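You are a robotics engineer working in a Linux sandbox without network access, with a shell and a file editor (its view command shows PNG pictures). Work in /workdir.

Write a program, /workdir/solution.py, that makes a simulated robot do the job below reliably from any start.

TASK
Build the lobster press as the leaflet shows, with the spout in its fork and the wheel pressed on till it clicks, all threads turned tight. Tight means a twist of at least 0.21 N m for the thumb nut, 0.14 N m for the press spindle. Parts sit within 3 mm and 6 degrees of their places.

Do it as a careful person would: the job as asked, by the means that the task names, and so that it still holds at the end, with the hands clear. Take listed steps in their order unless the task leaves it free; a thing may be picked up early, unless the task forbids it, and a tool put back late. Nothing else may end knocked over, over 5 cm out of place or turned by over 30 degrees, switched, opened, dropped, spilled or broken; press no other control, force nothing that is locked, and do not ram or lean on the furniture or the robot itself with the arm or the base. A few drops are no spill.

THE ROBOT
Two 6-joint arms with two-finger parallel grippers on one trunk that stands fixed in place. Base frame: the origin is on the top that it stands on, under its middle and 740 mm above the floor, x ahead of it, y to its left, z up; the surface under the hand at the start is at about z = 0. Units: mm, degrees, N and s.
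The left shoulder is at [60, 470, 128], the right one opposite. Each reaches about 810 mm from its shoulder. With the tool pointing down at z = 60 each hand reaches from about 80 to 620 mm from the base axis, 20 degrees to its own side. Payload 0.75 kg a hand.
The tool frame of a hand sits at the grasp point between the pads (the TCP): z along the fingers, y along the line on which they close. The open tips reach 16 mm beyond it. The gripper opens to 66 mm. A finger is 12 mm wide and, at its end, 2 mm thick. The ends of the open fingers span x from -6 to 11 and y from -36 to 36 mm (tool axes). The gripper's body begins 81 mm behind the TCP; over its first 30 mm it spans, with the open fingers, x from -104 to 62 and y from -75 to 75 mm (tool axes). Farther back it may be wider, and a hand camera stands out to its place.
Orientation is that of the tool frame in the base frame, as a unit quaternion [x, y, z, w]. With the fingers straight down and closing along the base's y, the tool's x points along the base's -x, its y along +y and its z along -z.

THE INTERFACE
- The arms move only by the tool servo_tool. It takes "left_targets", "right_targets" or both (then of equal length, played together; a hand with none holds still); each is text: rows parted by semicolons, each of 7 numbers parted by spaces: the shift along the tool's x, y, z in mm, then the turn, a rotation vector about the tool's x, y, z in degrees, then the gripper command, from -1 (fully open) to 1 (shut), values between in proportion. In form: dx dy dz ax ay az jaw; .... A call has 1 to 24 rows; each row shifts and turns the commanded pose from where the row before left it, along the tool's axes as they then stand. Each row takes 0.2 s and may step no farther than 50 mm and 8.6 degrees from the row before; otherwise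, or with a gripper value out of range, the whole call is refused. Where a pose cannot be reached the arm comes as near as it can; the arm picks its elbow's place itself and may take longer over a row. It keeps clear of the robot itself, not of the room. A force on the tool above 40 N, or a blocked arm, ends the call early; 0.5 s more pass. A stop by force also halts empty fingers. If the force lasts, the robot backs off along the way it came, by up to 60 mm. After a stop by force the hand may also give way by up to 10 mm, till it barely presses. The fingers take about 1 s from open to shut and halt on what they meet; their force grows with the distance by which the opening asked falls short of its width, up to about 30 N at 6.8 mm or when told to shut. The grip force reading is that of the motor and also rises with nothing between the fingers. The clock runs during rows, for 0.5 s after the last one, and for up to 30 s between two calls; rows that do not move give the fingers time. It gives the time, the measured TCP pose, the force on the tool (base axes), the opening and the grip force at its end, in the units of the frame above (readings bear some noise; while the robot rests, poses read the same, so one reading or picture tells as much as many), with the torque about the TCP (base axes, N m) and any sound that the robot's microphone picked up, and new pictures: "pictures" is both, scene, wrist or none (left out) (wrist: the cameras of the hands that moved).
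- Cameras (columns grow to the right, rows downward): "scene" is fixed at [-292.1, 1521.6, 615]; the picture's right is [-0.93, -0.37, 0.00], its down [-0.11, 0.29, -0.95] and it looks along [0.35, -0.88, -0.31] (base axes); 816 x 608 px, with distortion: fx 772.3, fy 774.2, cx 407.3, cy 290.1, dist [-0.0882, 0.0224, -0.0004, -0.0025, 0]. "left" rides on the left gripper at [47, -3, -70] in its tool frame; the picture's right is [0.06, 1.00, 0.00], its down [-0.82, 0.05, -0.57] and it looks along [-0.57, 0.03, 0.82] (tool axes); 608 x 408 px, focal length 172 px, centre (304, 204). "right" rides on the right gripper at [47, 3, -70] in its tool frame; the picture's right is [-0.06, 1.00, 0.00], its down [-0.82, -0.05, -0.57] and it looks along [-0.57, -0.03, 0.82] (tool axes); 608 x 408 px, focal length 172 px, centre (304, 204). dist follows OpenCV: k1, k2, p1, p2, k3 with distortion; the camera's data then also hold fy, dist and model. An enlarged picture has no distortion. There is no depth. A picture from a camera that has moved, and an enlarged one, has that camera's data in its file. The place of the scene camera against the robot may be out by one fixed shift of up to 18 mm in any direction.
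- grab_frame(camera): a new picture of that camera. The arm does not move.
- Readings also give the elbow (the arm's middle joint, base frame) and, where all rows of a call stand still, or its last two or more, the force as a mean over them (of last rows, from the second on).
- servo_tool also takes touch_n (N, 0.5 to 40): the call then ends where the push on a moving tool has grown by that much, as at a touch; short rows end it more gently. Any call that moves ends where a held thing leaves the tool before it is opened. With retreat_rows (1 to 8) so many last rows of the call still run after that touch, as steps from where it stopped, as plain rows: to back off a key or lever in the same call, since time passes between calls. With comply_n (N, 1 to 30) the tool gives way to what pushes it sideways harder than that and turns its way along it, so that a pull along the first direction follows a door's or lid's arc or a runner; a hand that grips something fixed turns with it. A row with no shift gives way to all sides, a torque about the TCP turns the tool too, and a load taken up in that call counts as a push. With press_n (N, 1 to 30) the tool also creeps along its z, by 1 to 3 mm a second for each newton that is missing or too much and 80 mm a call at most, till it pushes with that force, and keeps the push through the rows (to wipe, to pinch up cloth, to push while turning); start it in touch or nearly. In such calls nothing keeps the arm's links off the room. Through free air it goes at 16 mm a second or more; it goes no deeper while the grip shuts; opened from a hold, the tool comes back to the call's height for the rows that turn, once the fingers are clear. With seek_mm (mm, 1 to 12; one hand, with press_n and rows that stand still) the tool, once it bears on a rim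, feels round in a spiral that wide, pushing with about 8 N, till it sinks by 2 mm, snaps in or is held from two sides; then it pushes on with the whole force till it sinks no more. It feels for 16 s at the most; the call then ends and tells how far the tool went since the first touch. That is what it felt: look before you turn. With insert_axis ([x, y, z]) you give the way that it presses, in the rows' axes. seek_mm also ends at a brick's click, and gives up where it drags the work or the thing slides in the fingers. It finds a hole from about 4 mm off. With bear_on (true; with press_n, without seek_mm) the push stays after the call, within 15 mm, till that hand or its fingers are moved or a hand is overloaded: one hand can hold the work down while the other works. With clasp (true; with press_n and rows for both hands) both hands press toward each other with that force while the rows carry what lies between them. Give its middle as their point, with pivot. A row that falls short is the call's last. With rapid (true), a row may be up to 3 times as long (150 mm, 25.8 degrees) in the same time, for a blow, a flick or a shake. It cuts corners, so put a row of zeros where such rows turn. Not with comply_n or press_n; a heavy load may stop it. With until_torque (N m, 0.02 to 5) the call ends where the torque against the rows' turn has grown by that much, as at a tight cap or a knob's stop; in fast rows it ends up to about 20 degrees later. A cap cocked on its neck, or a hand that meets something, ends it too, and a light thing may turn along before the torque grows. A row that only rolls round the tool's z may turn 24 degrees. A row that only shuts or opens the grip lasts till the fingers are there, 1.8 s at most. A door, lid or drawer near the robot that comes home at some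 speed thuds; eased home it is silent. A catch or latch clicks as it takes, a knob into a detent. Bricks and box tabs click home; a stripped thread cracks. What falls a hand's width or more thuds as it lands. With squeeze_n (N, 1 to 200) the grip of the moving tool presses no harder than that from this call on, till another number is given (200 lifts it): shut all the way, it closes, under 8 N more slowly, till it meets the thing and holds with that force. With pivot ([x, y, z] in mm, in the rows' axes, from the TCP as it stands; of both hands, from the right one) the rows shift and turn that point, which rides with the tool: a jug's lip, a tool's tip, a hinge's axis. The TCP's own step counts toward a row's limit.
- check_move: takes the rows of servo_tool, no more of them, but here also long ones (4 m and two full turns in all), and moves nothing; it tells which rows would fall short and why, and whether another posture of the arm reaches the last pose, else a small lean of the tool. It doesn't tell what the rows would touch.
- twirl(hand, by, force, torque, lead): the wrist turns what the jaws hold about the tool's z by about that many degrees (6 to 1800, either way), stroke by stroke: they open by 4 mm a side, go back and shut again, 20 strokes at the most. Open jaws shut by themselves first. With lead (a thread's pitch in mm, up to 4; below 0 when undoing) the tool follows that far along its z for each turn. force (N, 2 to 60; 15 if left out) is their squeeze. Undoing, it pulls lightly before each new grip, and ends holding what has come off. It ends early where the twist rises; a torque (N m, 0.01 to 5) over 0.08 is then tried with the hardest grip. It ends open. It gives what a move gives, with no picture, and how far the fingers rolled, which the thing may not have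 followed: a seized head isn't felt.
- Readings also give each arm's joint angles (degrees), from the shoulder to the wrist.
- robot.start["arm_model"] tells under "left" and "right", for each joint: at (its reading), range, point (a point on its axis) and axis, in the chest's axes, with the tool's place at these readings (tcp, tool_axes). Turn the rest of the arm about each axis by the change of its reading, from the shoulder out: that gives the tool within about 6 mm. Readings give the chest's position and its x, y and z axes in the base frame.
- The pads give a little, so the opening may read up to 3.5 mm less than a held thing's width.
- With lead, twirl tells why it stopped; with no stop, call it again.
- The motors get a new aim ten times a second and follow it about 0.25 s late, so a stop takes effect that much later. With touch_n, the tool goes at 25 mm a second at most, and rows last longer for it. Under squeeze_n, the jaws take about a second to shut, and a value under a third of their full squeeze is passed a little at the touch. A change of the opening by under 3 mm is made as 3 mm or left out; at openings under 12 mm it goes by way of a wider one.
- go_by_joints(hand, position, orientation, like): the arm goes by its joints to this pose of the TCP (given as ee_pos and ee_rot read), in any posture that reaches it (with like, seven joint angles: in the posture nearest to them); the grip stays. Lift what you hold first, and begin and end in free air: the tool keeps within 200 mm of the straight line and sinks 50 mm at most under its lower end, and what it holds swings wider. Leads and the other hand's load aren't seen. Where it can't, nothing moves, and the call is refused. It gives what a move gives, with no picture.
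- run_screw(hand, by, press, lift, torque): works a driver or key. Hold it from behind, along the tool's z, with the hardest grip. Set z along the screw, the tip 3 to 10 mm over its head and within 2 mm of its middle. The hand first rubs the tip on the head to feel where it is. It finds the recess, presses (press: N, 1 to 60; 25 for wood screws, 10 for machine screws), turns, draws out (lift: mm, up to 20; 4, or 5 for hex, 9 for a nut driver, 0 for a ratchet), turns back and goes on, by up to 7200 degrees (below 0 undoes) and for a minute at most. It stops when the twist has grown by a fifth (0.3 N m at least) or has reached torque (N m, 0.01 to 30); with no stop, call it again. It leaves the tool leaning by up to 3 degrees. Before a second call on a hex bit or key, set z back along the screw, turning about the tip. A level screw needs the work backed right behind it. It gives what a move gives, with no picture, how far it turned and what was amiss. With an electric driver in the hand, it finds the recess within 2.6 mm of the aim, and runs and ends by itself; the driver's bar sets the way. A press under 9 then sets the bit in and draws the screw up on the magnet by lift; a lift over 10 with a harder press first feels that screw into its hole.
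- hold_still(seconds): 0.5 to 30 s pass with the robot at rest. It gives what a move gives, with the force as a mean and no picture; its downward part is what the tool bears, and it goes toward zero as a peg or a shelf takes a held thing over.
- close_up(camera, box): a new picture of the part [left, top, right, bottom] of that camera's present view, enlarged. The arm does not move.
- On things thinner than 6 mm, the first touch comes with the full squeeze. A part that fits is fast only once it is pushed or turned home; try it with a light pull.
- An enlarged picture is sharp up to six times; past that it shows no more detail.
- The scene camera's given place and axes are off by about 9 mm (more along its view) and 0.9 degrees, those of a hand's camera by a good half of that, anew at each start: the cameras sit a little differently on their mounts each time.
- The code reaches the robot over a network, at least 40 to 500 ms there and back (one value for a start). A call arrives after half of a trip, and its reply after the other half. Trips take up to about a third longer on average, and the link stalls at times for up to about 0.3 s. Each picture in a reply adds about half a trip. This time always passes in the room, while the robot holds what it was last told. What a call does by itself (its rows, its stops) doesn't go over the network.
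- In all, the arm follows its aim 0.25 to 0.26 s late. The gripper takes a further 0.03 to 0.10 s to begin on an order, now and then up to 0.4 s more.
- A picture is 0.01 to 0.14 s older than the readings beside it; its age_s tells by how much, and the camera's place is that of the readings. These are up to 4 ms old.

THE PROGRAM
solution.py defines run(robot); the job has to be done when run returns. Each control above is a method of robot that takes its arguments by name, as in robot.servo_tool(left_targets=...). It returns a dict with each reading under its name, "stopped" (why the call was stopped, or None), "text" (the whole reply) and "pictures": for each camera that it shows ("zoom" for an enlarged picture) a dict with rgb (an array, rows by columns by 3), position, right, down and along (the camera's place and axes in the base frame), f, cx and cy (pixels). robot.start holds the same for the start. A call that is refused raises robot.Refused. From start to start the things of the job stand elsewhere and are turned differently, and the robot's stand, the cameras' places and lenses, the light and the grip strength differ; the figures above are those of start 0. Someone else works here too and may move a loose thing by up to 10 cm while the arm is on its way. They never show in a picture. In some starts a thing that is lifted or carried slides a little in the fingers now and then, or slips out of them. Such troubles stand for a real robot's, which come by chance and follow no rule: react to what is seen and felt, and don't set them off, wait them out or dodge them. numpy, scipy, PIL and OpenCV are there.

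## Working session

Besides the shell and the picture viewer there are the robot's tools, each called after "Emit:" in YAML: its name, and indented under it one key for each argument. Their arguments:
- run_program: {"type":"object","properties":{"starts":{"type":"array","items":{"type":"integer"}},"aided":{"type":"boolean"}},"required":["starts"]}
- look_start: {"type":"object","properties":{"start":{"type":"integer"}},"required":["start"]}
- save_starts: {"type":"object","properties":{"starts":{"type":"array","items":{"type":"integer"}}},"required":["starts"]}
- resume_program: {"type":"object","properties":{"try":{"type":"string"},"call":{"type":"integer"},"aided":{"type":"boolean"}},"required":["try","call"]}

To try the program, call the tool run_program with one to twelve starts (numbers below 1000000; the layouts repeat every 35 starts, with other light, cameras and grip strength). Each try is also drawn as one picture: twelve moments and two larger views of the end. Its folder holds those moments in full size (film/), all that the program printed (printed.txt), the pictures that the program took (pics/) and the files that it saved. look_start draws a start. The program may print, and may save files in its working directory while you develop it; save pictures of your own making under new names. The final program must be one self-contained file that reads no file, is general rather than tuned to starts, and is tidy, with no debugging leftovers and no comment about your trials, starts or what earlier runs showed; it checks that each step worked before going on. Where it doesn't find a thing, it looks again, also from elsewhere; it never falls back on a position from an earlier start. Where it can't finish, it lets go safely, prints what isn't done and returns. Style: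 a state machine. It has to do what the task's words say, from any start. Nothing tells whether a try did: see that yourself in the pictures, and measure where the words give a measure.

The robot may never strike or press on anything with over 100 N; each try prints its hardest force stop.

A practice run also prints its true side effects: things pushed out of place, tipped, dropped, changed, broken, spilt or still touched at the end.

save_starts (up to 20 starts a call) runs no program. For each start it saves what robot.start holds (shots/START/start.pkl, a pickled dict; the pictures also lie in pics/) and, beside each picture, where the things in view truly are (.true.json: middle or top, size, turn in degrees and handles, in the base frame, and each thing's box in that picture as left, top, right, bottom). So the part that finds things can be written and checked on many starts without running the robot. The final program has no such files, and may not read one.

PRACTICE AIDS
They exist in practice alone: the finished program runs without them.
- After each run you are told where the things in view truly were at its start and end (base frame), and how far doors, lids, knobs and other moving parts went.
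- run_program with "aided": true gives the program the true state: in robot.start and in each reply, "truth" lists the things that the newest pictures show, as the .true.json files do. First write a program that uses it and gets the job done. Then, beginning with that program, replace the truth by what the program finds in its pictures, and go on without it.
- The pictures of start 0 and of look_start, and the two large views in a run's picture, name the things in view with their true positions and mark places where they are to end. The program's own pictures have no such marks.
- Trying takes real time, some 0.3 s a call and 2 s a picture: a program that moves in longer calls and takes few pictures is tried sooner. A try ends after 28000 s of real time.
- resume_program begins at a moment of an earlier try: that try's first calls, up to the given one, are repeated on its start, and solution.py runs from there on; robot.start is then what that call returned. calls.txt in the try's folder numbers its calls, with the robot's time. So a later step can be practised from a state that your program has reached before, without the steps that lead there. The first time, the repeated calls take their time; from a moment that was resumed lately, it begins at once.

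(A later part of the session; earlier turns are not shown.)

```bash
cd /workdir; cat dev/h_grip.py; grep -n -i -A16 "^NUT" dev/d_parts.py | head -50
```

```text
from g_find import *


# ------------------------------------------------------------------ choosing grips

PINCH = np.array([3.0, 0.0, 10.0])
BACK_OFF = 70.0


def headroom(kind):
    """How high over its place a thing is brought; the heavy yoke leaves the arm little reach to spare."""
    return 16.0 if kind is YOKE else 40.0


def pinching(point, R):
    """The tool's pose with these axes that pinches at a point."""
    return pose(point - R @ PINCH, R)


class Grips:
    """Ways to hold a kind of thing across one width: tool poses in its frame, and how little each is liked."""

    def __init__(self, options, width, opening, turns):
        self.poses, self.costs = (np.array(column) for column in zip(*options))
        self.width, self.opening = width, opening
        self.turns = np.array([upright((0, 0, 0), yaw) for yaw in turns])

    def fits(self, width):
        """Tells whether fingers that are shut to this width have the thing, and nothing else, between them."""
        return max(self.width - 4.2, 0.8) < width < self.width + 1.2

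    def cramped(self):
        """The same grips for a tight place: with the fingers less open, and also less deep."""
        options = [(backed(T, back), cost + 2.5 + back / 2) for T, cost in zip(self.poses, self.costs)
                   for back in (0, 2.5)]
        return Grips(options, self.width, self.width + 8, [heading(T[:3, 0]) for T in self.turns])


def rim_grips(radius, height, leans, places, turns):
    options = [(pinching(radius * level(a) + height * UP, facing(a + side, lean)), (lean / 25) ** 2)
               for a in places for side in (-90, 90) for lean in leans]
    return Grips(options, 3.6, 24.0, turns)


def pot_grips(height, leans):
    return rim_grips(44.5, height, leans, [a for a in range(0, 360, 15) if abs(a - 90) > 25], (0,))


def basket_grips(height, leans):
    return rim_grips(40, height, leans, (0,), range(0, 360, 15))


def round_grips(width, height, leans, turns=range(0, 360, 15), yaws=(0,), gape=17):
    """Grips across a round body; the leans map to their costs."""
    options = [(pinching(height * UP, facing(yaw, lean)), leans[lean] + (wrap(2 * yaw) / 120) ** 2)
               for lean in leans for yaw in yaws]
    return Grips(options, width, width + gape, turns)


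def column_grips():
    """Grips from which the camera sees the column's foot are liked best."""
    seeing = [(85, 35), (85, 45), (70, 40), (70, 50), (70, 58), (55, 65)]
    blind = [(100, lean) for lean in (55, 70, -55, -70)]
    options = [(pinching(h * UP, facing(0, lean)), 3.0 * ((h, lean) in blind)) for h, lean in seeing + blind]
    return Grips(options, 20.0, 37.0, range(0, 360, 15))


def nut_grips():
    """From above, higher up beside a tray's wall, or from the side for a nut that has fallen over."""
    costs = {(9, 0): 0, (9, 10): 2, (9, 20): 5, (11, 30): 9, (11, 42): 11, (12, 0): 1, (12, 10): 3, (17, 0): 6,
             (9, 60): 8, (9, 75): 7, (9, 90): 7}
    options = [(pinching(height * UP, facing(0, side * lean)) @ pose((2.5, 0, 0)), cost)
               for (height, lean), cost in costs.items() for side in {1, -1 if lean else 1}]
    return Grips(options, 27.2, 40.0, range(0, 360, 15))


def leaning(most, step, scale):
    return {lean: (lean / scale) ** 2 for lean in range(-most, most + 1, step)}


GRIPS = {
    POT: pot_grips(42, range(-24, 25, 12)),
    BASKET: basket_grips(75, range(-24, 25, 12)),
    PLUNGER: round_grips(22, 26, leaning(30, 10, 25)),
    COLUMN: column_grips(),
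    YOKE: round_grips(39.6, 11, {**leaning(40, 10, 35), 30: 1.7, 40: 2.5}, (0, 180), range(-36, 37, 12)),
    NUT: nut_grips(),
    SPINDLE: round_grips(29.5, 55.5, leaning(110, 10, 90)),
    WHEEL: round_grips(23.6, 25, leaning(20, 10, 15), range(0, 360, 30)),
}
SPARE_GRIPS = {kind: [grips.cramped()] for kind, grips in GRIPS.items()}
SPARE_GRIPS[POT].append(pot_grips(50, (-52, -40, 40, 52)))
SPARE_GRIPS[BASKET].append(basket_grips(74, (-52, -40, 40, 52)))
SPARE_GRIPS[PLUNGER].append(round_grips(22, 33, dict.fromkeys((-75, -60, -45, 45, 60, 75), 4.0)))
SPARE_GRIPS[YOKE].append(round_grips(39.6, 14, dict.fromkeys(range(-35, 36, 5), 2.0), (0, 180), (-43, 43)))
SPARE_GRIPS[SPINDLE] += [round_grips(width, height, dict.fromkeys((-100, -90, 90, 100), cost), gape=12)
                         for width, height, cost in ((10.5, 28, 3.0), (8, 75, 4.0), (10.5, 12, 5.0))]


class Plan:
    """Which arm takes a thing by which grip (the tool's pose in its frame), and at which pose it is to end."""

    def __init__(self, cost, arm, grips, grip, end):
        self.cost, self.arm, self.grips, self.grip, self.end, self.direct = cost, arm, grips, grip, end, True


def effort(room, arm, grips, poses, thing, rise):
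    """The cost of coming to these tool poses along the fingers, gripping, and going so far up with the thing."""
    flat = poses.reshape(-1, 4, 4)
    joints = arm.linkage.solve(np.array([flat, backed(flat, BACK_OFF / 2), backed(flat, BACK_OFF), lifted(flat, rise)]))
    cost = arm.linkage.strain(joints).max(0) + arm.linkage.burden(joints[[0, 3]], thing.kind.weight).max(0)
    cost[np.abs(joints - joints[0]).max((0, 2)) > 1.3] = np.inf
    for T in room.mishaps:
        cost += 2.0 * (((flat[:, :3, :3] * T[:3, :3]).sum((1, 2)) > 2.85) & (np.abs(flat - T)[:, :2, 3].max(1) < 40))
    for stage, width, margin, weight in ((0, grips.opening, 0, 0.17), (0, grips.width, 0, 0.08),
                                         (1, grips.opening, 3, 0.25), (2, grips.opening, 6, 0.25)):
        able = np.flatnonzero(np.isfinite(cost))
        if len(able):
            gaps = room.gaps(arm, joints[stage, able], width, (thing, *room.arms)) - margin
            crowding = weight * (np.maximum(1 - gaps / 10, 0) ** 2).sum(1) + 4 * np.maximum(1 - gaps.min(1), 0)
            cost[able] += np.where(gaps.min(1) > -1.3, crowding, np.inf)
    return cost.reshape(poses.shape[:-2])


def best_plan(room, thing, start, lift, ends, drop):
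    """The best way to carry a thing from a pose to one of several others; its cost is infinite if there is none."""
    best = Plan(np.inf, None, None, None, None)
    for grips in (GRIPS[thing.kind], *SPARE_GRIPS[thing.kind]):
        held = grips.turns[None] @ grips.poses[:, None]
        goals = (np.array(ends)[:, None] @ grips.turns).reshape(-1, 4, 4)
        for arm in room.arms if best.cost > grips.costs.min() + 2 else ():
            taking = effort(room, arm, grips, start @ held, thing, lift)
            able = np.flatnonzero(grips.costs + taking.min(1) < best.cost)
            if len(able):
                leaving = effort(room, arm, grips, goals @ grips.poses[able, None], thing, drop + headroom(thing.kind))
                costs = grips.costs[able] + taking[able].min(1) + leaving.min(1)
                k = costs.argmin()
                turn_in = taking[able[k]].argmin()
                end = goals[leaving[k].argmin()] @ inverse(grips.turns[turn_in])
                best = min(best, Plan(costs[k], arm, grips, held[able[k], turn_in], end), key=lambda plan: plan.cost)
    return best


def best_end(room, arm, ends, drop):
    """Of these poses for the thing in a hand, the one that is easiest to reach as it is held, if there is any."""
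    hold = arm.load
    goals = (np.array(ends)[:, None] @ hold.grips.turns).reshape(-1, 4, 4)
    costs = effort(room, arm, hold.grips, goals @ inverse(hold.T), hold.thing, drop + headroom(hold.thing.kind))
    return goals[costs.argmin()] if np.isfinite(costs.min()) else None


def resting_places(room, thing):
    """Poses on the bare counter between the arms in which the thing may be put down: one list for each place."""
    rests = thing.kind.rests([90 if thing.kind is SPINDLE else 0])
    if thing.kind is POT:
        rests = [upright((0, 0, 0), yaw) @ rests[0] for yaw in range(0, 360, 45)]
    rests, places = rests[::max(len(rests) // 8, 1)], []
    for spot in box(range(150, 460, 20), range(-60, 160, 20), (0,)):
        poses = np.array([shifted(T, spot) for T in rests])
        skins = thing.kind.skin @ np.swapaxes(poses[:, :3, :3], 1, 2) + poses[:, None, :3, 3]
        free = np.min([other.distance(skins).min(1) for other in room.but(thing)], axis=0)
        if free.max() > 18:
            reach = max(np.linalg.norm(spot - arm.linkage.shoulder * [1, 1, 0]) for arm in room.arms)
            places.append((reach - 2.5 * min(free.max(), 60) - 1.5 * min(spot[0], 230), spot, poses[free > 18]))
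    chosen = []
    for _, spot, poses in sorted(places, key=lambda place: place[0]):
        if all(np.linalg.norm(np.subtract(spot, other)) > 35 for other, _ in chosen):
            chosen.append((spot, poses))
    return [poses for _, poses in chosen[:18]]


def route(room, thing, lift, seats, drop, detour):
    """The plan of a thing's next leg: to a seat, or to the counter if that saves more than `detour`."""
    best = best_plan(room, thing, thing.T, lift, seats, drop)
    for tried, poses in enumerate(resting_places(room, thing) if best.cost > detour + 1.5 else ()):
        if tried > 5 and best.cost < detour + 7:
            break
        first = best_plan(room, thing, thing.T, lift, poses, 0)
        if first.cost + detour < best.cost:
            first.cost = max(first.cost, best_plan(room, thing, first.end, 25, seats, drop).cost) + detour
            first.direct = False
            best = min(best, first, key=lambda plan: plan.cost)
    return best
```

```bash
cd /workdir; cat dev/d_parts.py
```

```text
from c_arm import *


# ------------------------------------------------------------------ the parts

SHARP = True
PLATE_TOP, ROD_SPAN, ROD_TOP = 22.0, 85.0, 184.0
TRAY_FLOOR = 4.0
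BRASS, STEEL = (0.35, 9), (-0.42, 0.3)


class Solid:
    """Something to keep clear of: a box with three half sizes, or with two, a rectangle swept round a circle."""

    def __init__(self, centre, half, R=None, circle=0.0):
        self.frame, self.half, self.circle = pose(centre, R), np.array(half, float), circle
        self.back = inverse(self.frame)

    def distance(self, points):
        p = apply(self.back, points)
        if len(self.half) == 2:
            p = np.stack([np.hypot(p[..., 0], p[..., 1]) - self.circle, p[..., 2]], -1)
        out = np.abs(p) - self.half
        return np.linalg.norm(np.maximum(out, 0), axis=-1) + np.minimum(out.max(-1), 0)

    def skin(self):
        axes = [np.linspace(-h, h, int(h / 10) + 2) for h in self.half]
        if len(axes) == 3:
            return apply(self.frame, box(*axes))
        radius = self.circle + self.half[0]
        ring = [radius * level(a) for a in np.linspace(0, 360, 4 * int(radius / 16 + 2), endpoint=False)]
        return apply(self.frame, [p + z * UP for p in ring for z in axes[1]])


def drum(radius, low, high, x=0.0, y=0.0):
    return Solid((x, y, (low + high) / 2), (radius, (high - low) / 2))


def tube(inner, outer, low, high, x=0.0, y=0.0):
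    return Solid((x, y, (low + high) / 2), ((outer - inner) / 2, (high - low) / 2), circle=(outer + inner) / 2)


def cuboid(x, y, z):
    ranges = np.array([x, y, z], float)
    return Solid(ranges.mean(1), np.abs(ranges[:, 1] - ranges[:, 0]) / 2)


class Kind:
    """A kind of thing: its look, the room it takes (its main body first), its colour's range from blue to red,
    the turn in degrees after which it looks the same (0 if it is round) and its weight in N."""

    def __init__(self, name, shapes, solids, warmth=(-9, 9), period=0, weight=0.0):
        self.name, self.solids, self.warmth, self.period, self.weight = name, solids, warmth, period, weight
        self.skin = np.vstack([s.skin() for s in solids])
        self.corners = np.array(box(*zip(self.skin.min(0), self.skin.max(0))))
        self.middle = self.corners.mean(0)
        self.size = np.linalg.norm(self.skin - self.middle, axis=1).max()
        self.model = Model(*shapes, ball=(self.middle, self.size + 5))

    def rests(self, tilts):
        """Poses at all headings in which the thing lies on the origin, tipped over by these angles."""
        poses = []
        for tilt in tilts:
            R = about((0, 1, 0), tilt)
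            T = pose(-R @ self.middle * [1, 1, 0] - UP * (self.skin @ R[2]).min(), R)
            span = 360 if tilt % 180 else self.period
            count = int(np.radians(span) * self.size / 8) + 1
            poses += [upright((0, 0, 0), span * k / count) @ T for k in range(count)]
        return poses


def gable(frame, length, thickness, shoulder, height, ridge):
    """A lug with a chamfered top."""
    corners = box((-thickness, thickness), (-length, length), (0, shoulder))
    return Block(corners + box((-ridge, ridge), (1.7 - length, length - 1.7), (height,)), frame, step=3)


def base_kind():
    plate = Block(box((-104.6, 104.6), (-60.5, 60.5), (7.9, PLATE_TOP - 4.8)), step=6, margin=2, rounding=4.8)
    lugs = [gable(upright(level(a) * 50.75 + UP * PLATE_TOP, a), 8, 3.8, 6.5, 10, 2) for a in (45, 135, 218, -38)]
    fork = [gable(pose((x, -56, PLATE_TOP)), 6, 2.9, 16.3, 20, 1.3) for x in (-10.5, 10.5)]
    rod = [(3.9, PLATE_TOP, SHARP), (3.9, 171.2, SHARP), (3.9, ROD_TOP - 2), (2.9, ROD_TOP, SHARP), (0, ROD_TOP)]
    ends = (-ROD_SPAN, ROD_SPAN)
    solids = [cuboid((-110, 110), (-66, 66), (0, PLATE_TOP)), tube(47, 56, 0, 32), cuboid((-14, 14), (-62, -50), (0, 42))]
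    return Kind("base", [plate, *lugs, *fork, *(Lathe(rod, pose((x, 0, 0))) for x in ends)],
                solids + [drum(4, 0, ROD_TOP, x) for x in ends], period=360)


def pot_kind():
    body = Lathe([(0, 0), (46, 0, SHARP), (46, 62, SHARP), (43, 62, SHARP), (43, 4), (0, 4)])
    handle = Block(box((-4.4, 4.4), (47.5, 72), (44.5, 57.3)), margin=1, step=2.5, rounding=2)
    spout = Lathe([(5.7, 46), (5.7, 68), (0, 68)], pose((0, 0, 15), about((1, 0, 0), 90)))
    solids = [tube(43, 46, 0, 62), cuboid((-6, 6), (46, 73), (43, 60)), cuboid((-6, 6), (-84, -46), (6, 22))]
    return Kind("pot", [body, handle, spout], solids, BRASS, weight=3.4)


def basket_kind():
    body = Lathe([(0, 0), (41.5, 0, SHARP), (41.5, 84, SHARP), (38.3, 84, SHARP), (38.3, 50), (0, 50)])
    return Kind("basket", [body], [tube(38.3, 41.5, 0, 84), drum(39, 0, 60)], weight=3.3)


def plunger_kind():
    body = Lathe([(0, 0), (37, 0, SHARP), (37, 4, SHARP), (11, 7.6, SHARP), (11, 41), (10.4, 41.6, SHARP), (0, 41.6)])
    return Kind("plunger", [body], [drum(37, 0, 7), drum(11, 0, 42)], STEEL, weight=2.0)


def column_kind():
    foot = [(4.4, 1.6, SHARP), (6, 0, SHARP), (12.5, 0, SHARP), (12.5, 8, SHARP), (8.5, 11), (10.8, 16), (8.7, 21),
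            (9.6, 44)]
    head = [(p[0], 135 - p[1], *p[2:]) for p in foot[::-1]]
    return Kind("column", [Lathe(foot + [(9.9, 67.5)] + head + [foot[0][:2]])], [drum(12.5, 0, 135)], BRASS,
                weight=3.6)


def yoke_kind():
    def boss(x, radius, height, bore, mouth):
        return Lathe([(bore, 1.5), (mouth, 0, SHARP), (radius, 0, SHARP), (radius, height, SHARP),
                      (mouth, height, SHARP), (bore, height - 1.5, SHARP), (bore, 1.5)], pose((x, 0, 0)), step=3)

    ends = (-ROD_SPAN, ROD_SPAN)
    bars = [Block(box((15 * s, 76 * s), (-8.5, 8.5), (0.8, 13.4)), margin=3, keep=lambda a: abs(a[0]) > 0.5)
            for s in (-1, 1)]
    bosses = [boss(0, 19.8, 22, 6.4, 8), *(boss(x, 14, 14, 4.5, 6) for x in ends)]
    solids = [drum(19.8, 0, 22), cuboid(ends, (-8.5, 8.5), (0, 14)), *(drum(14, 0, 14, x) for x in ends)]
    return Kind("yoke", bosses + bars, solids, STEEL, 180, 4.5)


def nut_kind():
    body = Lathe([(0, 0), (13.7, 0, SHARP), (13.7, 15), (13.2, 15), (13.2, 16, SHARP), (11.15, 16, SHARP), (0, 16)],
                 step=2.5)
    return Kind("nut", [body, Dome(11.15, 11.3, 16)], [drum(14, 0, 16), drum(10, 16, 27.5)], BRASS, weight=1.0)


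def spindle_kind():
    shaft = [(0, 0), (3.8, 0), (5, 1.2, SHARP), (5, 34.4), (5.9, 36), (5, 46), (5, 47)]
    collar = [(14.8, 47, SHARP), (14.8, 63), (14.1, 64, SHARP)]
    peg = [(3.9, 64, SHARP), (3.9, 78.5, SHARP), (2.4, 80, SHARP), (0, 80)]
    solids = [drum(15, 47, 64), drum(5, 0, 47), drum(4, 64, 80)]
    return Kind("spindle", [Lathe(shaft + collar + peg, step=2.5)], solids, STEEL, weight=1.5)


def wheel_kind():
    hub = Lathe([(0, 0), (11.8, 0, SHARP), (11.8, 28.5), (11, 29.3, SHARP), (0, 29.3)], step=3)
    spokes = [Lathe([(2.6, 11.8), (2.6, 36)], pose((0, 0, 15), about(UP, a) @ about((0, 1, 0), 90)))
              for a in range(0, 360, 60)]
    return Kind("wheel", [hub, Torus(40, 4, 15), *spokes], [drum(12, 0, 30), drum(46, 11, 19)], BRASS, 60, 2.5)


def tray_kind(name, period, shapes=(), solids=()):
    corners = np.array([(125, 135, 13), (-125, 135, 13), (-125, -135, 13), (125, -135, 13)])
    sides = list(zip(corners, np.roll(corners, -1, 0)))
    rim = Wire([(a + 0.06 * (b - a), b + 0.06 * (a - b), unit(np.cross(b - a, UP)), 25) for a, b in sides])
    walls = [Solid((a + b) / 2 * (0.985, 0.985, 0.55), np.abs(b - a) / 2 + (2.5, 2.5, 7)) for a, b in sides]
    sheets = [Block(around((a + b) / 2 * (0.983, 0.984, 0.48), *(np.abs(b - a) / 2 + (1.8, 1.8, 6.2))), step=999)
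              for a, b in sides]
    return Kind(name, [rim, *sheets, *shapes], [cuboid((-124, 124), (-134, 134), (0, TRAY_FLOOR)), *walls, *solids],
                period=period)


def drainer_kind():
    rests = [((x - 4, x + 4), (-17, 27), (TRAY_FLOOR, 14)) for x in (-50, 50)]
    socket = Lathe([(12.5, TRAY_FLOOR), (12.5, 34, SHARP), (5.5, 34, SHARP), (5.5, 20)], pose((75, 90, 0)))
    pegs = [drum(4, 0, 34, x, 90) for x in (-75, 0)]
    return tray_kind("drainer", 360, [socket, *(Block(box(*r), keep=lambda a: abs(a[1]) > 0.5) for r in rests)],
                     [*(cuboid(*r) for r in rests), tube(6, 12.5, 0, 34, 75, 90), *pegs])


def leaflet_kind():
    board = [(x, y + dy, z) for x in (-210, 210) for y, z in ((-95, 2), (36, 265)) for dy in (0, 1)]
    foot = Block(box((-210, 210), (-90, 96), (0, 2)), keep=lambda a: False)
    slab = Solid((0, -12, 124), (210, 20, 147), about((1, 0, 0), -26.5))
    return Kind("leaflet", [Block(board, step=10), foot], [slab, cuboid((-210, 210), (-10, 96), (0, 130))], period=360)


TRAY, DRAINER, LEAFLET = tray_kind("tray", 180), drainer_kind(), leaflet_kind()
BASE, POT, BASKET, PLUNGER, COLUMN = base_kind(), pot_kind(), basket_kind(), plunger_kind(), column_kind()
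YOKE, NUT, SPINDLE, WHEEL = yoke_kind(), nut_kind(), spindle_kind(), wheel_kind()
POT_ENDS = Model(*POT.model.shapes[1:])
STACKED = (POT, BASKET, PLUNGER)
STANDING = (*STACKED, COLUMN, NUT)


class Group:
    """Several things seen as one model in a given frame."""

    def __init__(self, things, frame):
        self.members = [(thing.kind.model, inverse(frame) @ thing.T) for thing in things]

    def all_edges(self, eye):
        parts = []
        for model, T in self.members:
            points, sight, outward = model.all_edges(apply(inverse(T), eye))
            parts.append((apply(T, points), sight @ T[:3, :3].T, outward @ T[:3, :3].T))
        return tuple(np.vstack(column) for column in zip(*parts))

    def hides(self, points, eye):
        hidden = np.zeros(len(points), bool)
        for model, T in self.members:
            hidden[~hidden] = model.hides(apply(inverse(T), points[~hidden]), apply(inverse(T), eye))
        return hidden


class Thing:
    """A thing in the room, at its pose."""

    def __init__(self, kind, T):
        self.kind, self.T = kind, T

    @property
    def middle(self):
        return apply(self.T, self.kind.middle)

    @property
    def skin(self):
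        return apply(self.T, self.kind.skin)

    @property
    def surroundings(self):
        return self.middle + (self.skin - self.middle) * (1.15 + 8 / self.kind.size)

    @property
    def bounds(self):
        corners = apply(self.T, self.kind.corners)
        return corners.min(0), corners.max(0)

    @property
    def tilt(self):
        return angle(self.T[:3, 2], UP)

    @property
    def core(self):
        return apply(self.T, self.kind.solids[0].frame[:3, 3])

    def tipped(self, direction, degrees):
        """Its pose when tipped about a level axis, with its lowest point as high as now."""
        T = pivoted(self.T, self.middle, about(level(direction), degrees))
        return lifted(T, self.skin[:, 2].min() - apply(T, self.kind.skin)[:, 2].min())

    def distance(self, points):
        local = apply(inverse(self.T), points)
        return np.min([solid.distance(local) for solid in self.kind.solids], axis=0)
```

```bash
cd /workdir; cat dev/k_job.py
```

```text
from j_screw import *


# ------------------------------------------------------------------ the job

class Step:
    """A part's turn in the leaflet: where it comes to rest on the base, how far it slides down to there once it has
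    entered, and how far it has to be lifted from where it lay."""

    def __init__(self, kind, height, drop, lift, places=(0,)):
        self.kind, self.drop, self.lift = kind, drop, lift
        self.seats = [pose((x, 0, height)) for x in places]


RODS = (-ROD_SPAN, ROD_SPAN)
STEPS = [Step(POT, 22, 12, 40), Step(BASKET, 26, 58, 30), Step(PLUNGER, 90, 20, 30),
         *[Step(COLUMN, 22, 162, 50, RODS)] * 2, Step(YOKE, 157, 27, 30),
         *[Step(NUT, 180, 4, 25, RODS)] * 2, Step(SPINDLE, 145, 34, 35), Step(WHEEL, 199, 14, 30)]


class Job:
    """The state machine: each state does one thing, checks it and gives the next state; None ends the job."""

    PATIENCE = 9

    def __init__(self, robot):
        self.robot = robot
        self.room = Room([Arm(robot, name) for name in ("left", "right")])
        self.bench = Bench(self.room, Thing(BASE, np.eye(4)))
        self.lookout = Lookout(self.room)
        self.steps, self.unsorted, self.failures = list(STEPS), [], 0
        self.begin_step()

    def begin_step(self):
        self.thing = self.arm = self.plan = self.seat = self.screwing = None
        self.failures, self.rounds, self.detours, self.doubts, self.fast = 0, 0, 0, 0, False
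        self.room.mishaps = []
        for arm in self.room.arms:
            arm.clicks = 0

    @property
    def step(self):
        return self.steps[0]

    def free_seats(self):
        taken = [thing.T[:2, 3] for thing in self.bench.built if thing.kind is self.step.kind]
        seats = [self.bench.base.T @ seat for seat in self.step.seats]
        return [seat for seat in seats if all(np.linalg.norm(seat[:2, 3] - place) > 20 for place in taken)]

    def nearest_seat(self, point):
        return min(self.free_seats(), key=lambda seat: np.linalg.norm(seat[:2, 3] - point[:2]))

    def on_press(self, thing):
        offset = thing.T[:3, 3] - self.nearest_seat(thing.middle)[:3, 3]
        return np.hypot(*offset[:2]) < 45 and offset[2] > -20

    def run(self):
        state = self.calibrate
        while state:
            try:
                state = state()
            except (Trouble, self.robot.Refused) as trouble:
                print(f"{state.__name__}: {trouble}")
                state = self.after_trouble(state)

    def after_trouble(self, state):
        self.failures += 1
        if state == self.finish:
            return self.finish if self.failures < self.PATIENCE + 3 else None
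        if state == self.give_up:
            return self.finish
        if self.failures > self.PATIENCE:
            return self.give_up
        if state in (self.calibrate, self.survey, self.pick_out, self.review):
            return state
        if state == self.take:
            self.room.mishaps.append(self.thing.T @ self.plan.grip)
        elif self.arm:
            self.room.mishaps.append(self.arm.tool)
        return self.recover

    def calibrate(self):
        self.bench.base.T = upright((300, 70 + (0, 0, -170, 170)[self.failures % 4], 0))
        Calibration(self.room, self.bench.base).run()
        self.room.things.append(self.bench.base)
        return self.survey

    def survey(self):
        self.unsorted = self.lookout.survey((0, 25, -25)[self.failures % 3])
        return self.pick_out

    def pick_out(self):
        while self.unsorted:
            self.lookout.pick_out(*self.unsorted.pop(0))
        self.begin_step()
        return self.choose

    def choose(self):
        """Plans the next leg of a part of this step's kind."""
        self.rounds += 1
        if self.rounds > 3 * self.PATIENCE:
            return self.give_up
        if any(thing.kind is self.step.kind for thing in self.room.missing):
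            return self.find
        loose = [thing for thing in self.room.but(*self.bench.built) if thing.kind is self.step.kind]
        routes = [route(self.room, thing, self.lift(thing), self.free_seats(), self.step.drop, 2.5 + 5 * self.detours)
                  for thing in loose]
        self.plan, self.thing = min(zip(routes, loose), key=lambda option: option[0].cost)
        if self.plan.arm is None:
            raise Trouble(f"neither hand can get at the {self.step.kind.name}")
        self.arm = self.plan.arm
        return self.take

    def lift(self, thing):
        return self.step.drop + 20 if self.on_press(thing) else self.step.lift

    def find(self):
        """Looks for a missing part, on its seat first if it was last seen near there."""
        step = self.step
        self.thing = thing = next(thing for thing in self.room.missing if thing.kind is step.kind)
        seat = self.nearest_seat(thing.middle)
        if self.on_press(thing):
            sunk = THREADS[step.kind].travel - self.screwing.left() if self.screwing else 0
            self.lookout.pinpoint(thing, apply(seat, step.kind.middle), seat[2, 3] + np.array([-sunk, 10]))
        if thing in self.room.missing:
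            self.lookout.find(thing, self.bench.base)
        offset = thing.T[:3, 3] - seat[:3, 3]
        if np.hypot(*offset[:2]) > 5 or not -15 < offset[2] < 4 or thing.tilt > 7:
            self.screwing = None
            return self.choose
        if step.kind in THREADS:
            self.screwing = self.screwing or Screwing(self.room, thing)
            self.seat = self.seat if self.seat is not None and apart(self.seat, seat)[0] < 20 else seat
            return self.tighten
        self.seat, self.arm = seat, self.lookout.nearest_arm(thing.middle)
        return self.choose if self.doubts or (step.kind is WHEEL and not self.fast) else self.check

    def take(self):
        if not self.bench.reach_for(self.thing, self.plan):
            return self.choose
        self.bench.take(self.thing, self.plan, self.lift(self.thing))
        return self.carry if self.plan.direct else self.set_down

    def carry(self):
        """Takes the held part to its seat and lowers it there."""
        arm, drop, planned = self.arm, self.step.drop, self.plan.end @ self.plan.grip
        height = drop + headroom(self.step.kind)
        for _ in range(3):
            shift, degrees = apart(inverse(arm.load.T), self.plan.grip)
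            if shift > 5 or degrees > 7 or self.room.mishaps:
                self.plan.grip, self.plan.end = inverse(arm.load.T), best_end(self.room, arm, self.free_seats(), drop)
            if self.plan.end is None:
                self.room.mishaps.append(planned)
                return self.set_down
            hover = lifted(self.plan.end @ inverse(arm.load.T), height)
            self.room.use(arm)
            self.room.travel(arm, hover)
            self.bench.inspect(arm)
            if max(apart(hover, lifted(self.plan.end @ inverse(arm.load.T), height))) < 8:
                break
        self.seat = self.nearest_seat(self.plan.end[:3, 3])
        self.bench.insert(arm, self.plan.end, drop)
        return self.fasten

    def set_down(self):
        """Puts the held part on the counter, to be taken anew."""
        end = None if self.plan.direct else self.plan.end
        for poses in resting_places(self.room, self.thing) if end is None else ():
            end = best_end(self.room, self.arm, poses, 0) if end is None else end
        if end is None:
            raise Trouble(f"there is no place to put the {self.thing.kind.name} down")
        self.room.use(self.arm)
        self.bench.put_down(self.arm, end)
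        self.detours += 1
        return self.choose

    def fasten(self):
        """Presses the wheel home or starts a thread, and lets go."""
        if self.step.kind in THREADS:
            self.screwing = Screwing(self.room, self.thing)
            self.screwing.start(self.arm, self.seat)
            return self.tighten
        if self.step.kind is WHEEL:
            self.bench.press_home(self.arm)
            self.fast = True
        self.bench.release(self.arm)
        return self.check

    def tighten(self):
        self.thing.T = self.seat
        try:
            self.screwing.tighten(self.seat)
        finally:
            self.arm = self.screwing.arm
        self.fast = self.screwing.left() < 1.5
        self.seat = lifted(self.seat, -self.screwing.thread.travel)
        return self.check

    def check(self):
        """Takes a part as built if it is felt to be fast, or shows on its seat from one of two sides."""
        thing, bench = self.thing, self.bench
        thing.T, within = self.seat, min(1.9 + 0.3 * self.doubts, 2.8) if thing.kind in STACKED else 4.5
        if not (self.fast or bench.shows_seated(self.arm.look(thing.surroundings), thing, within) or any(
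                bench.shows_seated(view, thing, within)
                for view in self.room.watch(self.arm, thing.middle, around(thing.middle, 110, 110), 270, 30, 25))):
            self.doubts += 1
            raise Trouble(f"the {thing.kind.name} does not show on its seat")
        bench.built.append(thing)
        self.steps.pop(0)
        self.begin_step()
        return self.choose if self.steps else self.review

    def recover(self):
        """Frees the hand and looks where the press is; a part that the hand no longer holds is searched for."""
        arm = self.arm or self.lookout.nearest_arm(self.bench.base.middle)
        self.bench.retreat(arm)
        if self.thing and not arm.load:
            self.room.lose(self.thing)
        if self.bench.base.distance(arm.tool[:3, 3] * [1, 1, 0]) < 100:
            self.bench.follow_press(next(other for other in (arm, *self.room.arms) if not other.load))
        if arm.load:
            arm.load.mishaps += 1
            hopeful = self.plan.direct and self.plan.end is not None and arm.load.mishaps < 3
            return self.carry if hopeful else self.set_down
        return self.choose

    def review(self):
        self.bench.follow_press(self.lookout.nearest_arm(self.bench.base.middle))
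        print("The press is built.")
        return self.finish

    def give_up(self):
        print("Not done:", ", ".join(step.kind.name for step in self.steps) or "the last look at the press")
        if self.arm:
            self.bench.retreat(self.arm)
            if self.arm.load:
                self.set_down()
        return self.finish

    def finish(self):
        """Takes both hands clear, and empty."""
        for arm in sorted(self.room.arms, key=lambda arm: arm is not self.arm):
            if arm.load:
                arm.feel(lifted(arm.tool, -arm.tool[2, 3]), 6)
                arm.let_go()
                self.bench.retreat(arm)
            self.room.park(arm)


def run(robot):
    Job(robot).run()
```

```bash
cd /workdir; cat dev/i_work.py
```

```text
from h_grip import *


# ------------------------------------------------------------------ taking and setting down

class Hold:
    """A thing in the fingers, its pose in the tool's frame, and how often it has come to grief in this grip."""

    def __init__(self, thing, grips, T):
        self.thing, self.grips, self.T, self.mishaps = thing, grips, T, 0


class Bench:
    """The press as far as it is built, and the hands' work on it."""

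    def __init__(self, room, base):
        self.room, self.base, self.built = room, base, [base]

    def recheck(self, arm, thing):
        """Looks closely at a thing where it is thought to lie, and corrects its pose."""
        view, kind, others = arm.look(thing.surroundings), thing.kind, self.room.but(thing)
        loose = belief(8, 4, 6, 3)
        prior = belief(8, 0.3, 6, 0.8) if self.room.stand(thing) else loose
        yaws = (-6, 0, 6) if kind in (POT, YOKE, WHEEL) or thing.tilt > 45 else (0,)
        poses = [pivoted(thing.T, thing.middle, about(UP, yaw)) for yaw in yaws]
        fit = search(view, kind.model, poses, lattice(12, 1.5), 1.5, prior, screens(others), expected=thing.T)
        if kind in (*STACKED, YOKE, WHEEL) and fit.share < 0.8:
            tips = [thing.T] + [thing.tipped(a, tip) for a in range(0, 360, 45) for tip in (7, 14, 21)]
            other = search(view, kind.model, tips, lattice(14, 2), 2, loose, screens(others), keep=6)
            if other.clarity > fit.clarity + 0.06 and angle(other.T[:3, 2], fit.T[:3, 2]) > 3:
                fit, prior = other, loose
        if kind is POT:
            fit = refine([view], kind.model, handle_first(view, fit.T, 30), prior, screens(others), (4, 2.5, 1.2))
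        if grade([view], kind, fit.T, others) < 0.25:
            raise Trouble(f"the {kind.name} is not where it was")
        thing.T = fit.T

    def reach_for(self, thing, plan):
        """Brings the open hand before a thing; tells whether that lies as the plan has it."""
        arm, planned = plan.arm, thing.T
        self.room.use(arm)
        self.room.travel(arm, backed(thing.T @ plan.grip, BACK_OFF))
        self.recheck(arm, thing)
        shift, degrees = apart(planned @ plan.grip, thing.T @ plan.grip)
        if shift > 11 or degrees > 12:
            return False
        if apart(arm.tool, backed(thing.T @ plan.grip, BACK_OFF))[0] > 8:
            arm.go(backed(thing.T @ plan.grip, BACK_OFF))
            self.recheck(arm, thing)
        return True

    def pinch(self, arm, grips, goal, name):
        """Shuts the fingers at a pose, and again a little higher or lower if they hold a little too much or little."""
        for _ in range(4):
            if arm.feel(goal, 10, free=True) and apart(arm.tool, goal)[0] > 5:
                raise Trouble(f"the fingers met something on their way to the {name}")
            arm.settle(goal, 0.9, PINCH, 3)
            before = arm.tool
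            arm.grip(0)
            if grips.fits(arm.width):
                return before
            if arm.width < 1 or abs(arm.width - grips.width) > 7:
                break
            goal = backed(goal, np.copysign(2.0, arm.width - grips.width))
            arm.grip(grips.opening)
        raise Trouble(f"the fingers missed the {name}")

    def take(self, thing, plan, lift):
        """Grips a thing as planned and lifts it."""
        arm, goal = plan.arm, thing.T @ plan.grip
        arm.grip(plan.grips.opening)
        arm.go(backed(goal, 32))
        arm.settle(backed(goal, 32), 1.5)
        held = inverse(self.pinch(arm, plan.grips, goal, thing.kind.name)) @ thing.T
        arm.load = Hold(thing, plan.grips, shifted(held, (inverse(plan.grip) - held)[:3, 3] * [0, 1, 0]))
        clear = lifted(arm.tool, lift)
        if arm.feel(clear, 16, free=True) and arm.tool[2, 3] < clear[2, 3] - 12:
            raise Trouble(f"the {thing.kind.name} is stuck")
        self.inspect(arm)

    def find_in_hand(self, arm, others=()):
        """Finds how the held thing sits in the fingers; gives the share of its edges that show."""
        hold, kind = arm.load, arm.load.thing.kind
        hold.thing.T = arm.tool @ hold.T
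        view, others = arm.look(hold.thing.surroundings), screens(others)
        end_on = kind is NUT and angle(hold.T[:3, 2], -UP) < 30
        expected, prior, best = view.tool @ hold.T, belief(3, 0.5 if end_on else 4), None
        axis = 1.7 * hold.T[:3, 2] if kind is YOKE else np.array([1, 0, 0])
        slides = (0, 14, 28) if kind is COLUMN else (0,)
        for reach, roll, tip, slide in ((4, 3, 8, 0), *((15, 4, 35, slide) for slide in slides)):
            turns = [about((0, 1, 0), b) @ turn(axis * np.radians(a * roll))
                     for a in range(-2, 3) for b in np.linspace(-tip, tip, 2 * round(tip / 5) + 1)]
            held = shifted(hold.T, -slide * view.tool[2, :3] * [1, 0, 1])
            poses = [view.tool @ pivoted(held, PINCH, R) for R in ([np.eye(3)] if end_on else turns)]
            step = max(1.0, reach / 8)
            shifts = lattice(reach, step, view.tool[:3, 0], view.tool[:3, 2])
            fit = search(view, kind.model, poses, shifts, 1.5 * step, prior, others, expected=expected)
            if best is None or fit.clarity > best.clarity + 0.05:
                best = fit
            if best.share > (0.82 if kind is COLUMN else 0.65):
                break
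        if kind is POT:
            best = refine([view], kind.model, handle_first(view, best.T, 16), prior, others, (2.5, 1.5, 1.2))
        if best.share > 0.5:
            hold.T, hold.thing.T = inverse(view.tool) @ best.T, best.T
        return best.share

    def inspect(self, arm):
        if not arm.holding or self.find_in_hand(arm) < (0.3 if arm.load.grips.fits(arm.width) else 0.5):
            raise Trouble(f"the {arm.load.thing.kind.name} does not show in the fingers")

    def register(self, view, point, thing, guides):
        """The shift from where the press is known to where the picture shows it, about a point."""
        centre = pose(point)
        hiding = screens([thing, *(other for other in self.built if other not in guides)])
        fit = search(view, Group(guides, centre), [centre], lattice(6, 1.5), 1.5, belief(1.5, 0.1, 0.5, 0.7), hiding,
                     expected=centre)
        if fit.share < 0.35 and fit.count > 110:
            raise Trouble("the press does not show where it stood")
        return fit.T @ inverse(centre) if fit.share > 0.45 and fit.share * fit.count > 15 else np.eye(4)

    def guides(self):
        """The parts of the press to go by; those stacked in the middle have some play."""
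        return [thing for thing in self.built if thing.kind not in STACKED]

    def aside(self, arm, hover, rod):
        """A pose near the one over the rods from which the held column or yoke does not hide them."""
        kind = arm.load.thing.kind
        if kind is COLUMN:
            ahead, side = level(heading(hover[:3, 2])), 26 * hover[:3, 1] * [1, 1, 0]
            shifts = [s * side - back * ahead - 20 * UP for back in (22, 45, 70) for s in (-1, 1)]
        else:
            shifts = [s * 32 * rod[:3, 1] for s in (-1, 1)]
        poses = np.array([shifted(hover, shift) for shift in shifts])
        joints = arm.linkage.solve(poses)
        cost = arm.linkage.strain(joints) + arm.linkage.burden(joints, kind.weight)
        cost += np.linalg.norm(shifts, axis=1) / 20 + [6 * (not arm.sees(T, rod[:3, 3])) for T in poses]
        cost += [0 if self.room.margin(arm, q[None]) > 8 else np.inf for q in joints]
        return poses[cost.argmin()] if np.isfinite(cost.min()) else hover

    def sight(self, arm, end, drop):
        """Looks at the place where the held thing is to enter; gives the thing's end as seen, first over the opening
        that takes it and then on the base's own axis."""
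        hold, kind = arm.load, arm.load.thing.kind
        hover = lifted(end @ inverse(hold.T), drop + headroom(kind))
        if kind in (COLUMN, YOKE):
            hover = self.aside(arm, hover, lifted(end, drop - 25))
        arm.settle(hover, 4.0)
        mouth = apply(lifted(end, drop), kind.corners * [1, 1, 0] + around(0, 24, 24, 24))
        view = arm.look(mouth)
        hold.thing.T = view.tool @ hold.T
        seat = self.register(view, mouth.mean(0), hold.thing, self.guides()) @ end
        if kind in STACKED[1:]:
            return self.register(view, mouth.mean(0), hold.thing, self.built) @ end, seat
        return seat, seat

    def lower(self, arm, goal, drop):
        """Lets the held thing down from over its opening; gives how far above its goal the hand has ended."""
        stages, most = ((drop - 9, 9), (4, 12), (-5, 7)), np.inf
        if arm.load.thing.kind is NUT:
            stages, most = ((-10, 8),), 5
        for height, touch in stages:
            if height < 0 or 2 < height < arm.tool[2, 3] - goal[2, 3] - 3:
                if arm.feel(lifted(goal, height), touch, most=most) or arm.tool[2, 3] > goal[2, 3] + height + 4:
                    break
        return arm.tool[2, 3] - goal[2, 3]

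    def centre(self, arm, seat):
        """Eases a held thing that has some play off its seat, and brings it over the middle."""
        foot = arm.load.T[:3, 3]
        miss = (seat[:3, 3] - apply(arm.tool, foot)) * [1, 1, 0]
        arm.settle(shifted(arm.tool, miss + 2 * UP), 0.6, foot, 7)

    def insert(self, arm, end, drop):
        """Lowers the held thing from over its place onto its seat, `drop` mm from where it begins to enter."""
        hold, kind = arm.load, arm.load.thing.kind
        entry, seat = self.sight(arm, end, drop)
        goal, foot = entry @ inverse(hold.T), hold.T[:3, 3]
        arm.go(lifted(goal, drop + 7))
        arm.settle(lifted(goal, drop + 7), 0.6, foot, 6)
        left, slack = self.lower(arm, goal, drop), min(4.0, 0.3 * drop)
        if left > slack:
            arm.press(8, 3, seek_mm=6, insert_axis=[float(v) for v in -arm.tool[2, :3]])
            found = (apply(arm.tool, foot) - apply(goal, foot)) * [1, 1, 0]
            left = self.lower(arm, shifted(goal, found), drop) if np.linalg.norm(found) < 9 else np.inf
        unsure = kind in (*STACKED, COLUMN, YOKE) or (kind is not NUT and left > 4.5)
        if unsure and self.find_in_hand(arm, self.built) > 0.55:
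            miss = hold.thing.T[:3, 3] - seat[:3, 3]
            left = miss[2] if hold.thing.tilt < 5 and np.hypot(*miss[:2]) < 7 else np.inf
        if not -7.5 < left < slack + 0.7:
            raise Trouble(f"the {kind.name} does not come to rest on its seat")
        if kind in STACKED:
            self.centre(arm, seat)

    def press_home(self, arm):
        """Presses the held thing down till it clicks."""
        for force in (20, 26, 30, 30):
            if not arm.clicks:
                arm.press(force, 8)
        arm.press(1, 6)
        if not arm.clicks:
            raise Trouble(f"the {arm.load.thing.kind.name} does not click")

    def put_down(self, arm, end):
        """Sets the held thing on the counter."""
        thing, height = arm.load.thing, headroom(arm.load.thing.kind)
        self.room.travel(arm, lifted(end @ inverse(arm.load.T), height))
        height = 12 if self.find_in_hand(arm) > 0.5 else height
        goal = end @ inverse(arm.load.T)
        arm.go(lifted(goal, height))
        arm.settle(lifted(goal, height), 3.0)
        arm.feel(lifted(goal, -7), 5)
        self.release(arm)
        thing.T = shifted(end, (thing.middle - apply(end, thing.kind.middle)) * [1, 1, 0])

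    def release(self, arm):
        """Opens the fingers and draws them back."""
        opening = arm.load.grips.opening
        arm.let_go()
        arm.grip(opening)
        arm.go(backed(arm.tool, BACK_OFF), 20)
        arm.grip(66)

    def retreat(self, arm):
        """Draws a hand out of a tight place: up with what it still holds, or else open and back along its fingers."""
        while arm.holding:
            thing, height = arm.load.thing, arm.tool[2, 3]
            thing.T = arm.tool @ arm.load.T
            if min(thing.bounds[0][2], *(other.distance(thing.skin).min() for other in self.room.but(thing))) > 14:
                return
            arm.feel(lifted(arm.tool, 25), 16)
            if arm.tool[2, 3] < height + 5:
                break
        arm.let_go()
        if arm.jaw > -1:
            if arm.jaw == 1:
                arm.grip(min(arm.width + 16, 66))
            arm.feel(backed(arm.tool, 55), 20)
            arm.grip(66)

    def shows_seated(self, view, thing, within):
        """Tells whether the picture has the thing so near to where it belongs on the press."""
        seat = self.register(view, thing.middle, thing, self.guides()) @ thing.T
        fit = search(view, thing.kind.model, [seat], lattice(5, 1), 1.5, belief(3, 1, 3, 1.5), screens(self.built))
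        miss = gap(seat, fit.T)
        near = np.hypot(*miss[:2]) < within and abs(miss[2]) < 4.5 and apart(seat, fit.T)[1] < 5
        return near and grade([view], thing.kind, fit.T, self.built) > 0.25

    def follow_press(self, arm):
        """Looks with an empty hand whether the press still stands where it stood, and where it has gone if not."""
        group, point = Group(self.guides(), self.base.T), self.base.T[:3, 3] + 60 * UP
        stack = screens(thing for thing in self.built if thing.kind in STACKED)
        for reach, yaw in ((12, 0), (112, 45), (112, -45)):
            poses = [self.base.T @ upright((0, 0, 0), a) for a in range(-reach // 3, reach // 3 + 1, 4)]
            for view in self.room.watch(arm, point, around(point, 110 + reach, 110 + reach), 380, yaw, 25):
                step = 3 if reach < 20 else 8
                fit = search(view, group, poses, lattice(reach, step), step, belief(12, 0.1, 5, 0.7),
                             stack if reach < 20 else (), keep=6)
                if fit.share > 0.45 and fit.count > 100:
                    if max(apart(self.base.T, fit.T)) > 2:
                        move = upright(fit.T[:3, 3] * [1, 1, 0], heading(fit.T[:3, 0])) @ inverse(self.base.T)
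                        for thing in self.built:
                            thing.T = move @ thing.T
                    return
        raise Trouble("the press is nowhere to be seen")
```

```bash
cd /workdir; cat dev/j_screw.py
```

```text
from i_work import *


# ------------------------------------------------------------------ threads

class Thread:
    """A screwed part's pitch, travel and height of grip (mm); the twist that will do and that aimed at (N m)."""

    def __init__(self, pitch, travel, grip, enough, twist):
        self.pitch, self.travel, self.grip, self.enough, self.twist = pitch, travel, grip, enough, twist


THREADS = {NUT: Thread(1.5, 9.0, 13.0, 0.27, 0.33), SPINDLE: Thread(4.0, 12.0, 60.0, 0.2, 0.25)}
NOTCH = 4
ROUND = np.array([upright((0, 0, 0), -a) for a in range(0, 720, NOTCH)])


class Screwing:
    """A screwed part on its way down its thread, and the strokes of a hand that turns it clockwise.

    A hand's place is given by its grip (its pose in the part's frame) and a heading round the part's axis.
    """

    def __init__(self, room, thing):
        self.room, self.thing, self.thread, self.turned = room, thing, THREADS[thing.kind], 0.0
        self.arm, self.grip, self.axis, self.at = None, None, None, 0.0

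    def left(self, further=0.0):
        """How far the part has yet to sink, now or after a further turn."""
        return max(self.thread.travel - self.thread.pitch * (self.turned + further) / 360, 0.0)

    def pose(self, heading, further=0.0):
        return lifted(self.axis, self.left(further) - self.thread.travel) @ upright((0, 0, 0), -heading) @ self.grip

    @property
    def twist(self):
        along = self.arm.tool[:3, 2]
        return float(self.arm.torque @ along / along[2])

    def arcs(self, arm, grip):
        """For each heading of a grip, how far the hand can turn clockwise from there."""
        poses = self.axis @ ROUND @ grip
        joints = arm.linkage.solve(np.array([poses, lifted(poses, -self.thread.travel)]))
        able = arm.linkage.strain(joints).max(0) + arm.linkage.burden(joints[0], 0) < 0.5
        skip = (self.thing, *self.room.arms)
        able &= self.room.clearance(arm, joints[0], GRIPS[self.thing.kind].opening, skip) > 0.5
        able = able[1:] & able[:-1] & (np.abs(np.diff(joints[0], axis=0)).max(1) < 0.35)
        spans = np.zeros(len(ROUND))
        for k in np.flatnonzero(able)[::-1]:
            spans[k] = spans[k + 1] + NOTCH
        return spans

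    def longest_strokes(self):
        """The arm, grip, and first and last heading of the strokes that are longest for the least lean."""
        options = [(np.inf, None)]
        for arm in self.room.arms:
            for lean in (0, -8, 8, -15, 15, -22, 22, -28, 28):
                grip = pinching(self.thread.grip * UP, facing(0, lean)) @ pose((2.5, 0, 0))
                spans = self.arcs(arm, grip)
                first, span = NOTCH * spans.argmax(), spans.max()
                if span > 30:
                    entry = backed(self.axis @ upright((0, 0, 0), -first - span / 2) @ grip, 45)
                    cost = 200 / span + abs(lean) / 15 + arm.linkage.strain(arm.linkage.solve(entry))
                    options.append((cost, (arm, grip, first, first + span)))
        strokes = min(options, key=lambda option: option[0])[1]
        if strokes is None:
            raise Trouble(f"neither hand can turn the {self.thing.kind.name}")
        return strokes

    def swing(self, to, **options):
        """Moves the hand round the axis to a heading, with the part if it is shut, and bearing on it till the thread
        has caught; tells whether it was stopped."""
        shut = self.arm.jaw == 1
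        if shut and self.turned < 200:
            options["press_n"] = 3
        headings = np.linspace(self.at, to, int(abs(to - self.at) / 3) + 2)[1:]
        poses = np.array([self.pose(a, shut * (a - self.at)) for a in headings])
        stopped = self.arm.follow(self.arm.linkage.solve(poses), free=not shut, **options)
        if stopped:
            to = headings[np.argmin([apart(T, self.arm.tool)[1] for T in poses])]
        self.turned, self.at = self.turned + shut * (to - self.at), to
        if shut:
            self.centre()
        return stopped

    def centre(self):
        """Shut fingers hold the axis midway between them."""
        tool = self.arm.tool
        across = tool[:3, 1] * [1, 1, 0]
        self.axis = shifted(self.axis, across * (across @ (tool[:3, 3] - self.pose(self.at)[:3, 3])))

    def start(self, arm, seat):
        """Turns the part onto its thread with the hand that has brought it, if that can roll, and lets go."""
        self.arm, self.axis = arm, upright((*(arm.tool @ arm.load.T)[:2, 3], seat[2, 3]))
        self.grip, self.at, span = inverse(self.axis) @ arm.tool, 0.0, 0.0
        if angle(arm.tool[:3, 2], -UP) < 30:
            span = self.arcs(arm, self.grip)[0]
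        if span > 8:
            self.swing(span, until_torque=0.13)
        arm.let_go()
        arm.grip(GRIPS[self.thing.kind].opening)
        self.withdraw(0.0)

    def withdraw(self, heading):
        if abs(heading - self.at) > 1:
            self.swing(heading, until_torque=0.2)
        self.arm.go(backed(self.arm.tool, 45), 20)
        self.arm.grip(66)

    def regrip(self, heading):
        grips, name = GRIPS[self.thing.kind], self.thing.kind.name
        if self.arm.jaw == 1:
            self.arm.grip(grips.opening)
        if self.swing(heading, until_torque=0.2):
            raise Trouble(f"the open fingers met something beside the {name}")
        for _ in range(2):
            self.arm.settle(self.pose(heading), 1.0, PINCH, 3)
            self.arm.grip(0)
            if grips.fits(self.arm.width):
                return self.centre()
            self.arm.grip(grips.opening)
        raise Trouble(f"the fingers missed the {name}")

    def nip(self, last):
        """Turns on in small steps while the part resists; gives the greatest twist."""
        peak = 0.0
        for step in range(22):
            if peak > self.thread.twist or self.at > last - 3 or (step > 9 and peak < 0.12):
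                break
            self.swing(self.at + 3)
            peak = max(peak, self.twist)
        return peak

    def tighten(self, seat):
        """Turns the part from its seat on the thread till it resists with enough twist in two grips running."""
        self.axis = seat
        self.arm, self.grip, first, last = self.longest_strokes()
        self.at = (first + last) / 2
        self.room.use(self.arm)
        self.room.travel(self.arm, backed(self.pose(self.at), 45))
        self.arm.grip(GRIPS[self.thing.kind].opening)
        self.arm.settle(backed(self.pose(self.at), 45), 1.5)
        if self.arm.feel(self.pose(self.at), 10, free=True) and apart(self.arm.tool, self.pose(self.at))[0] > 4:
            raise Trouble(f"the fingers met something on their way to the {self.thing.kind.name}")
        snug, firm, limit = self.left() < 0.5, 0, self.turned + 360 * (self.left() / self.thread.pitch + 3)
        while firm < 2:
            if self.turned > limit:
                raise Trouble(f"the {self.thing.kind.name} does not come tight")
            self.regrip(first)
            if snug or self.swing(last, until_torque=0.13) or self.twist > 0.12:
                peak = self.nip(last)
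                snug, firm = peak > 0.12 or self.at > last - 3, (firm + 1) * (peak > self.thread.enough)
        self.arm.grip(GRIPS[self.thing.kind].opening)
        self.withdraw((first + last) / 2)
```

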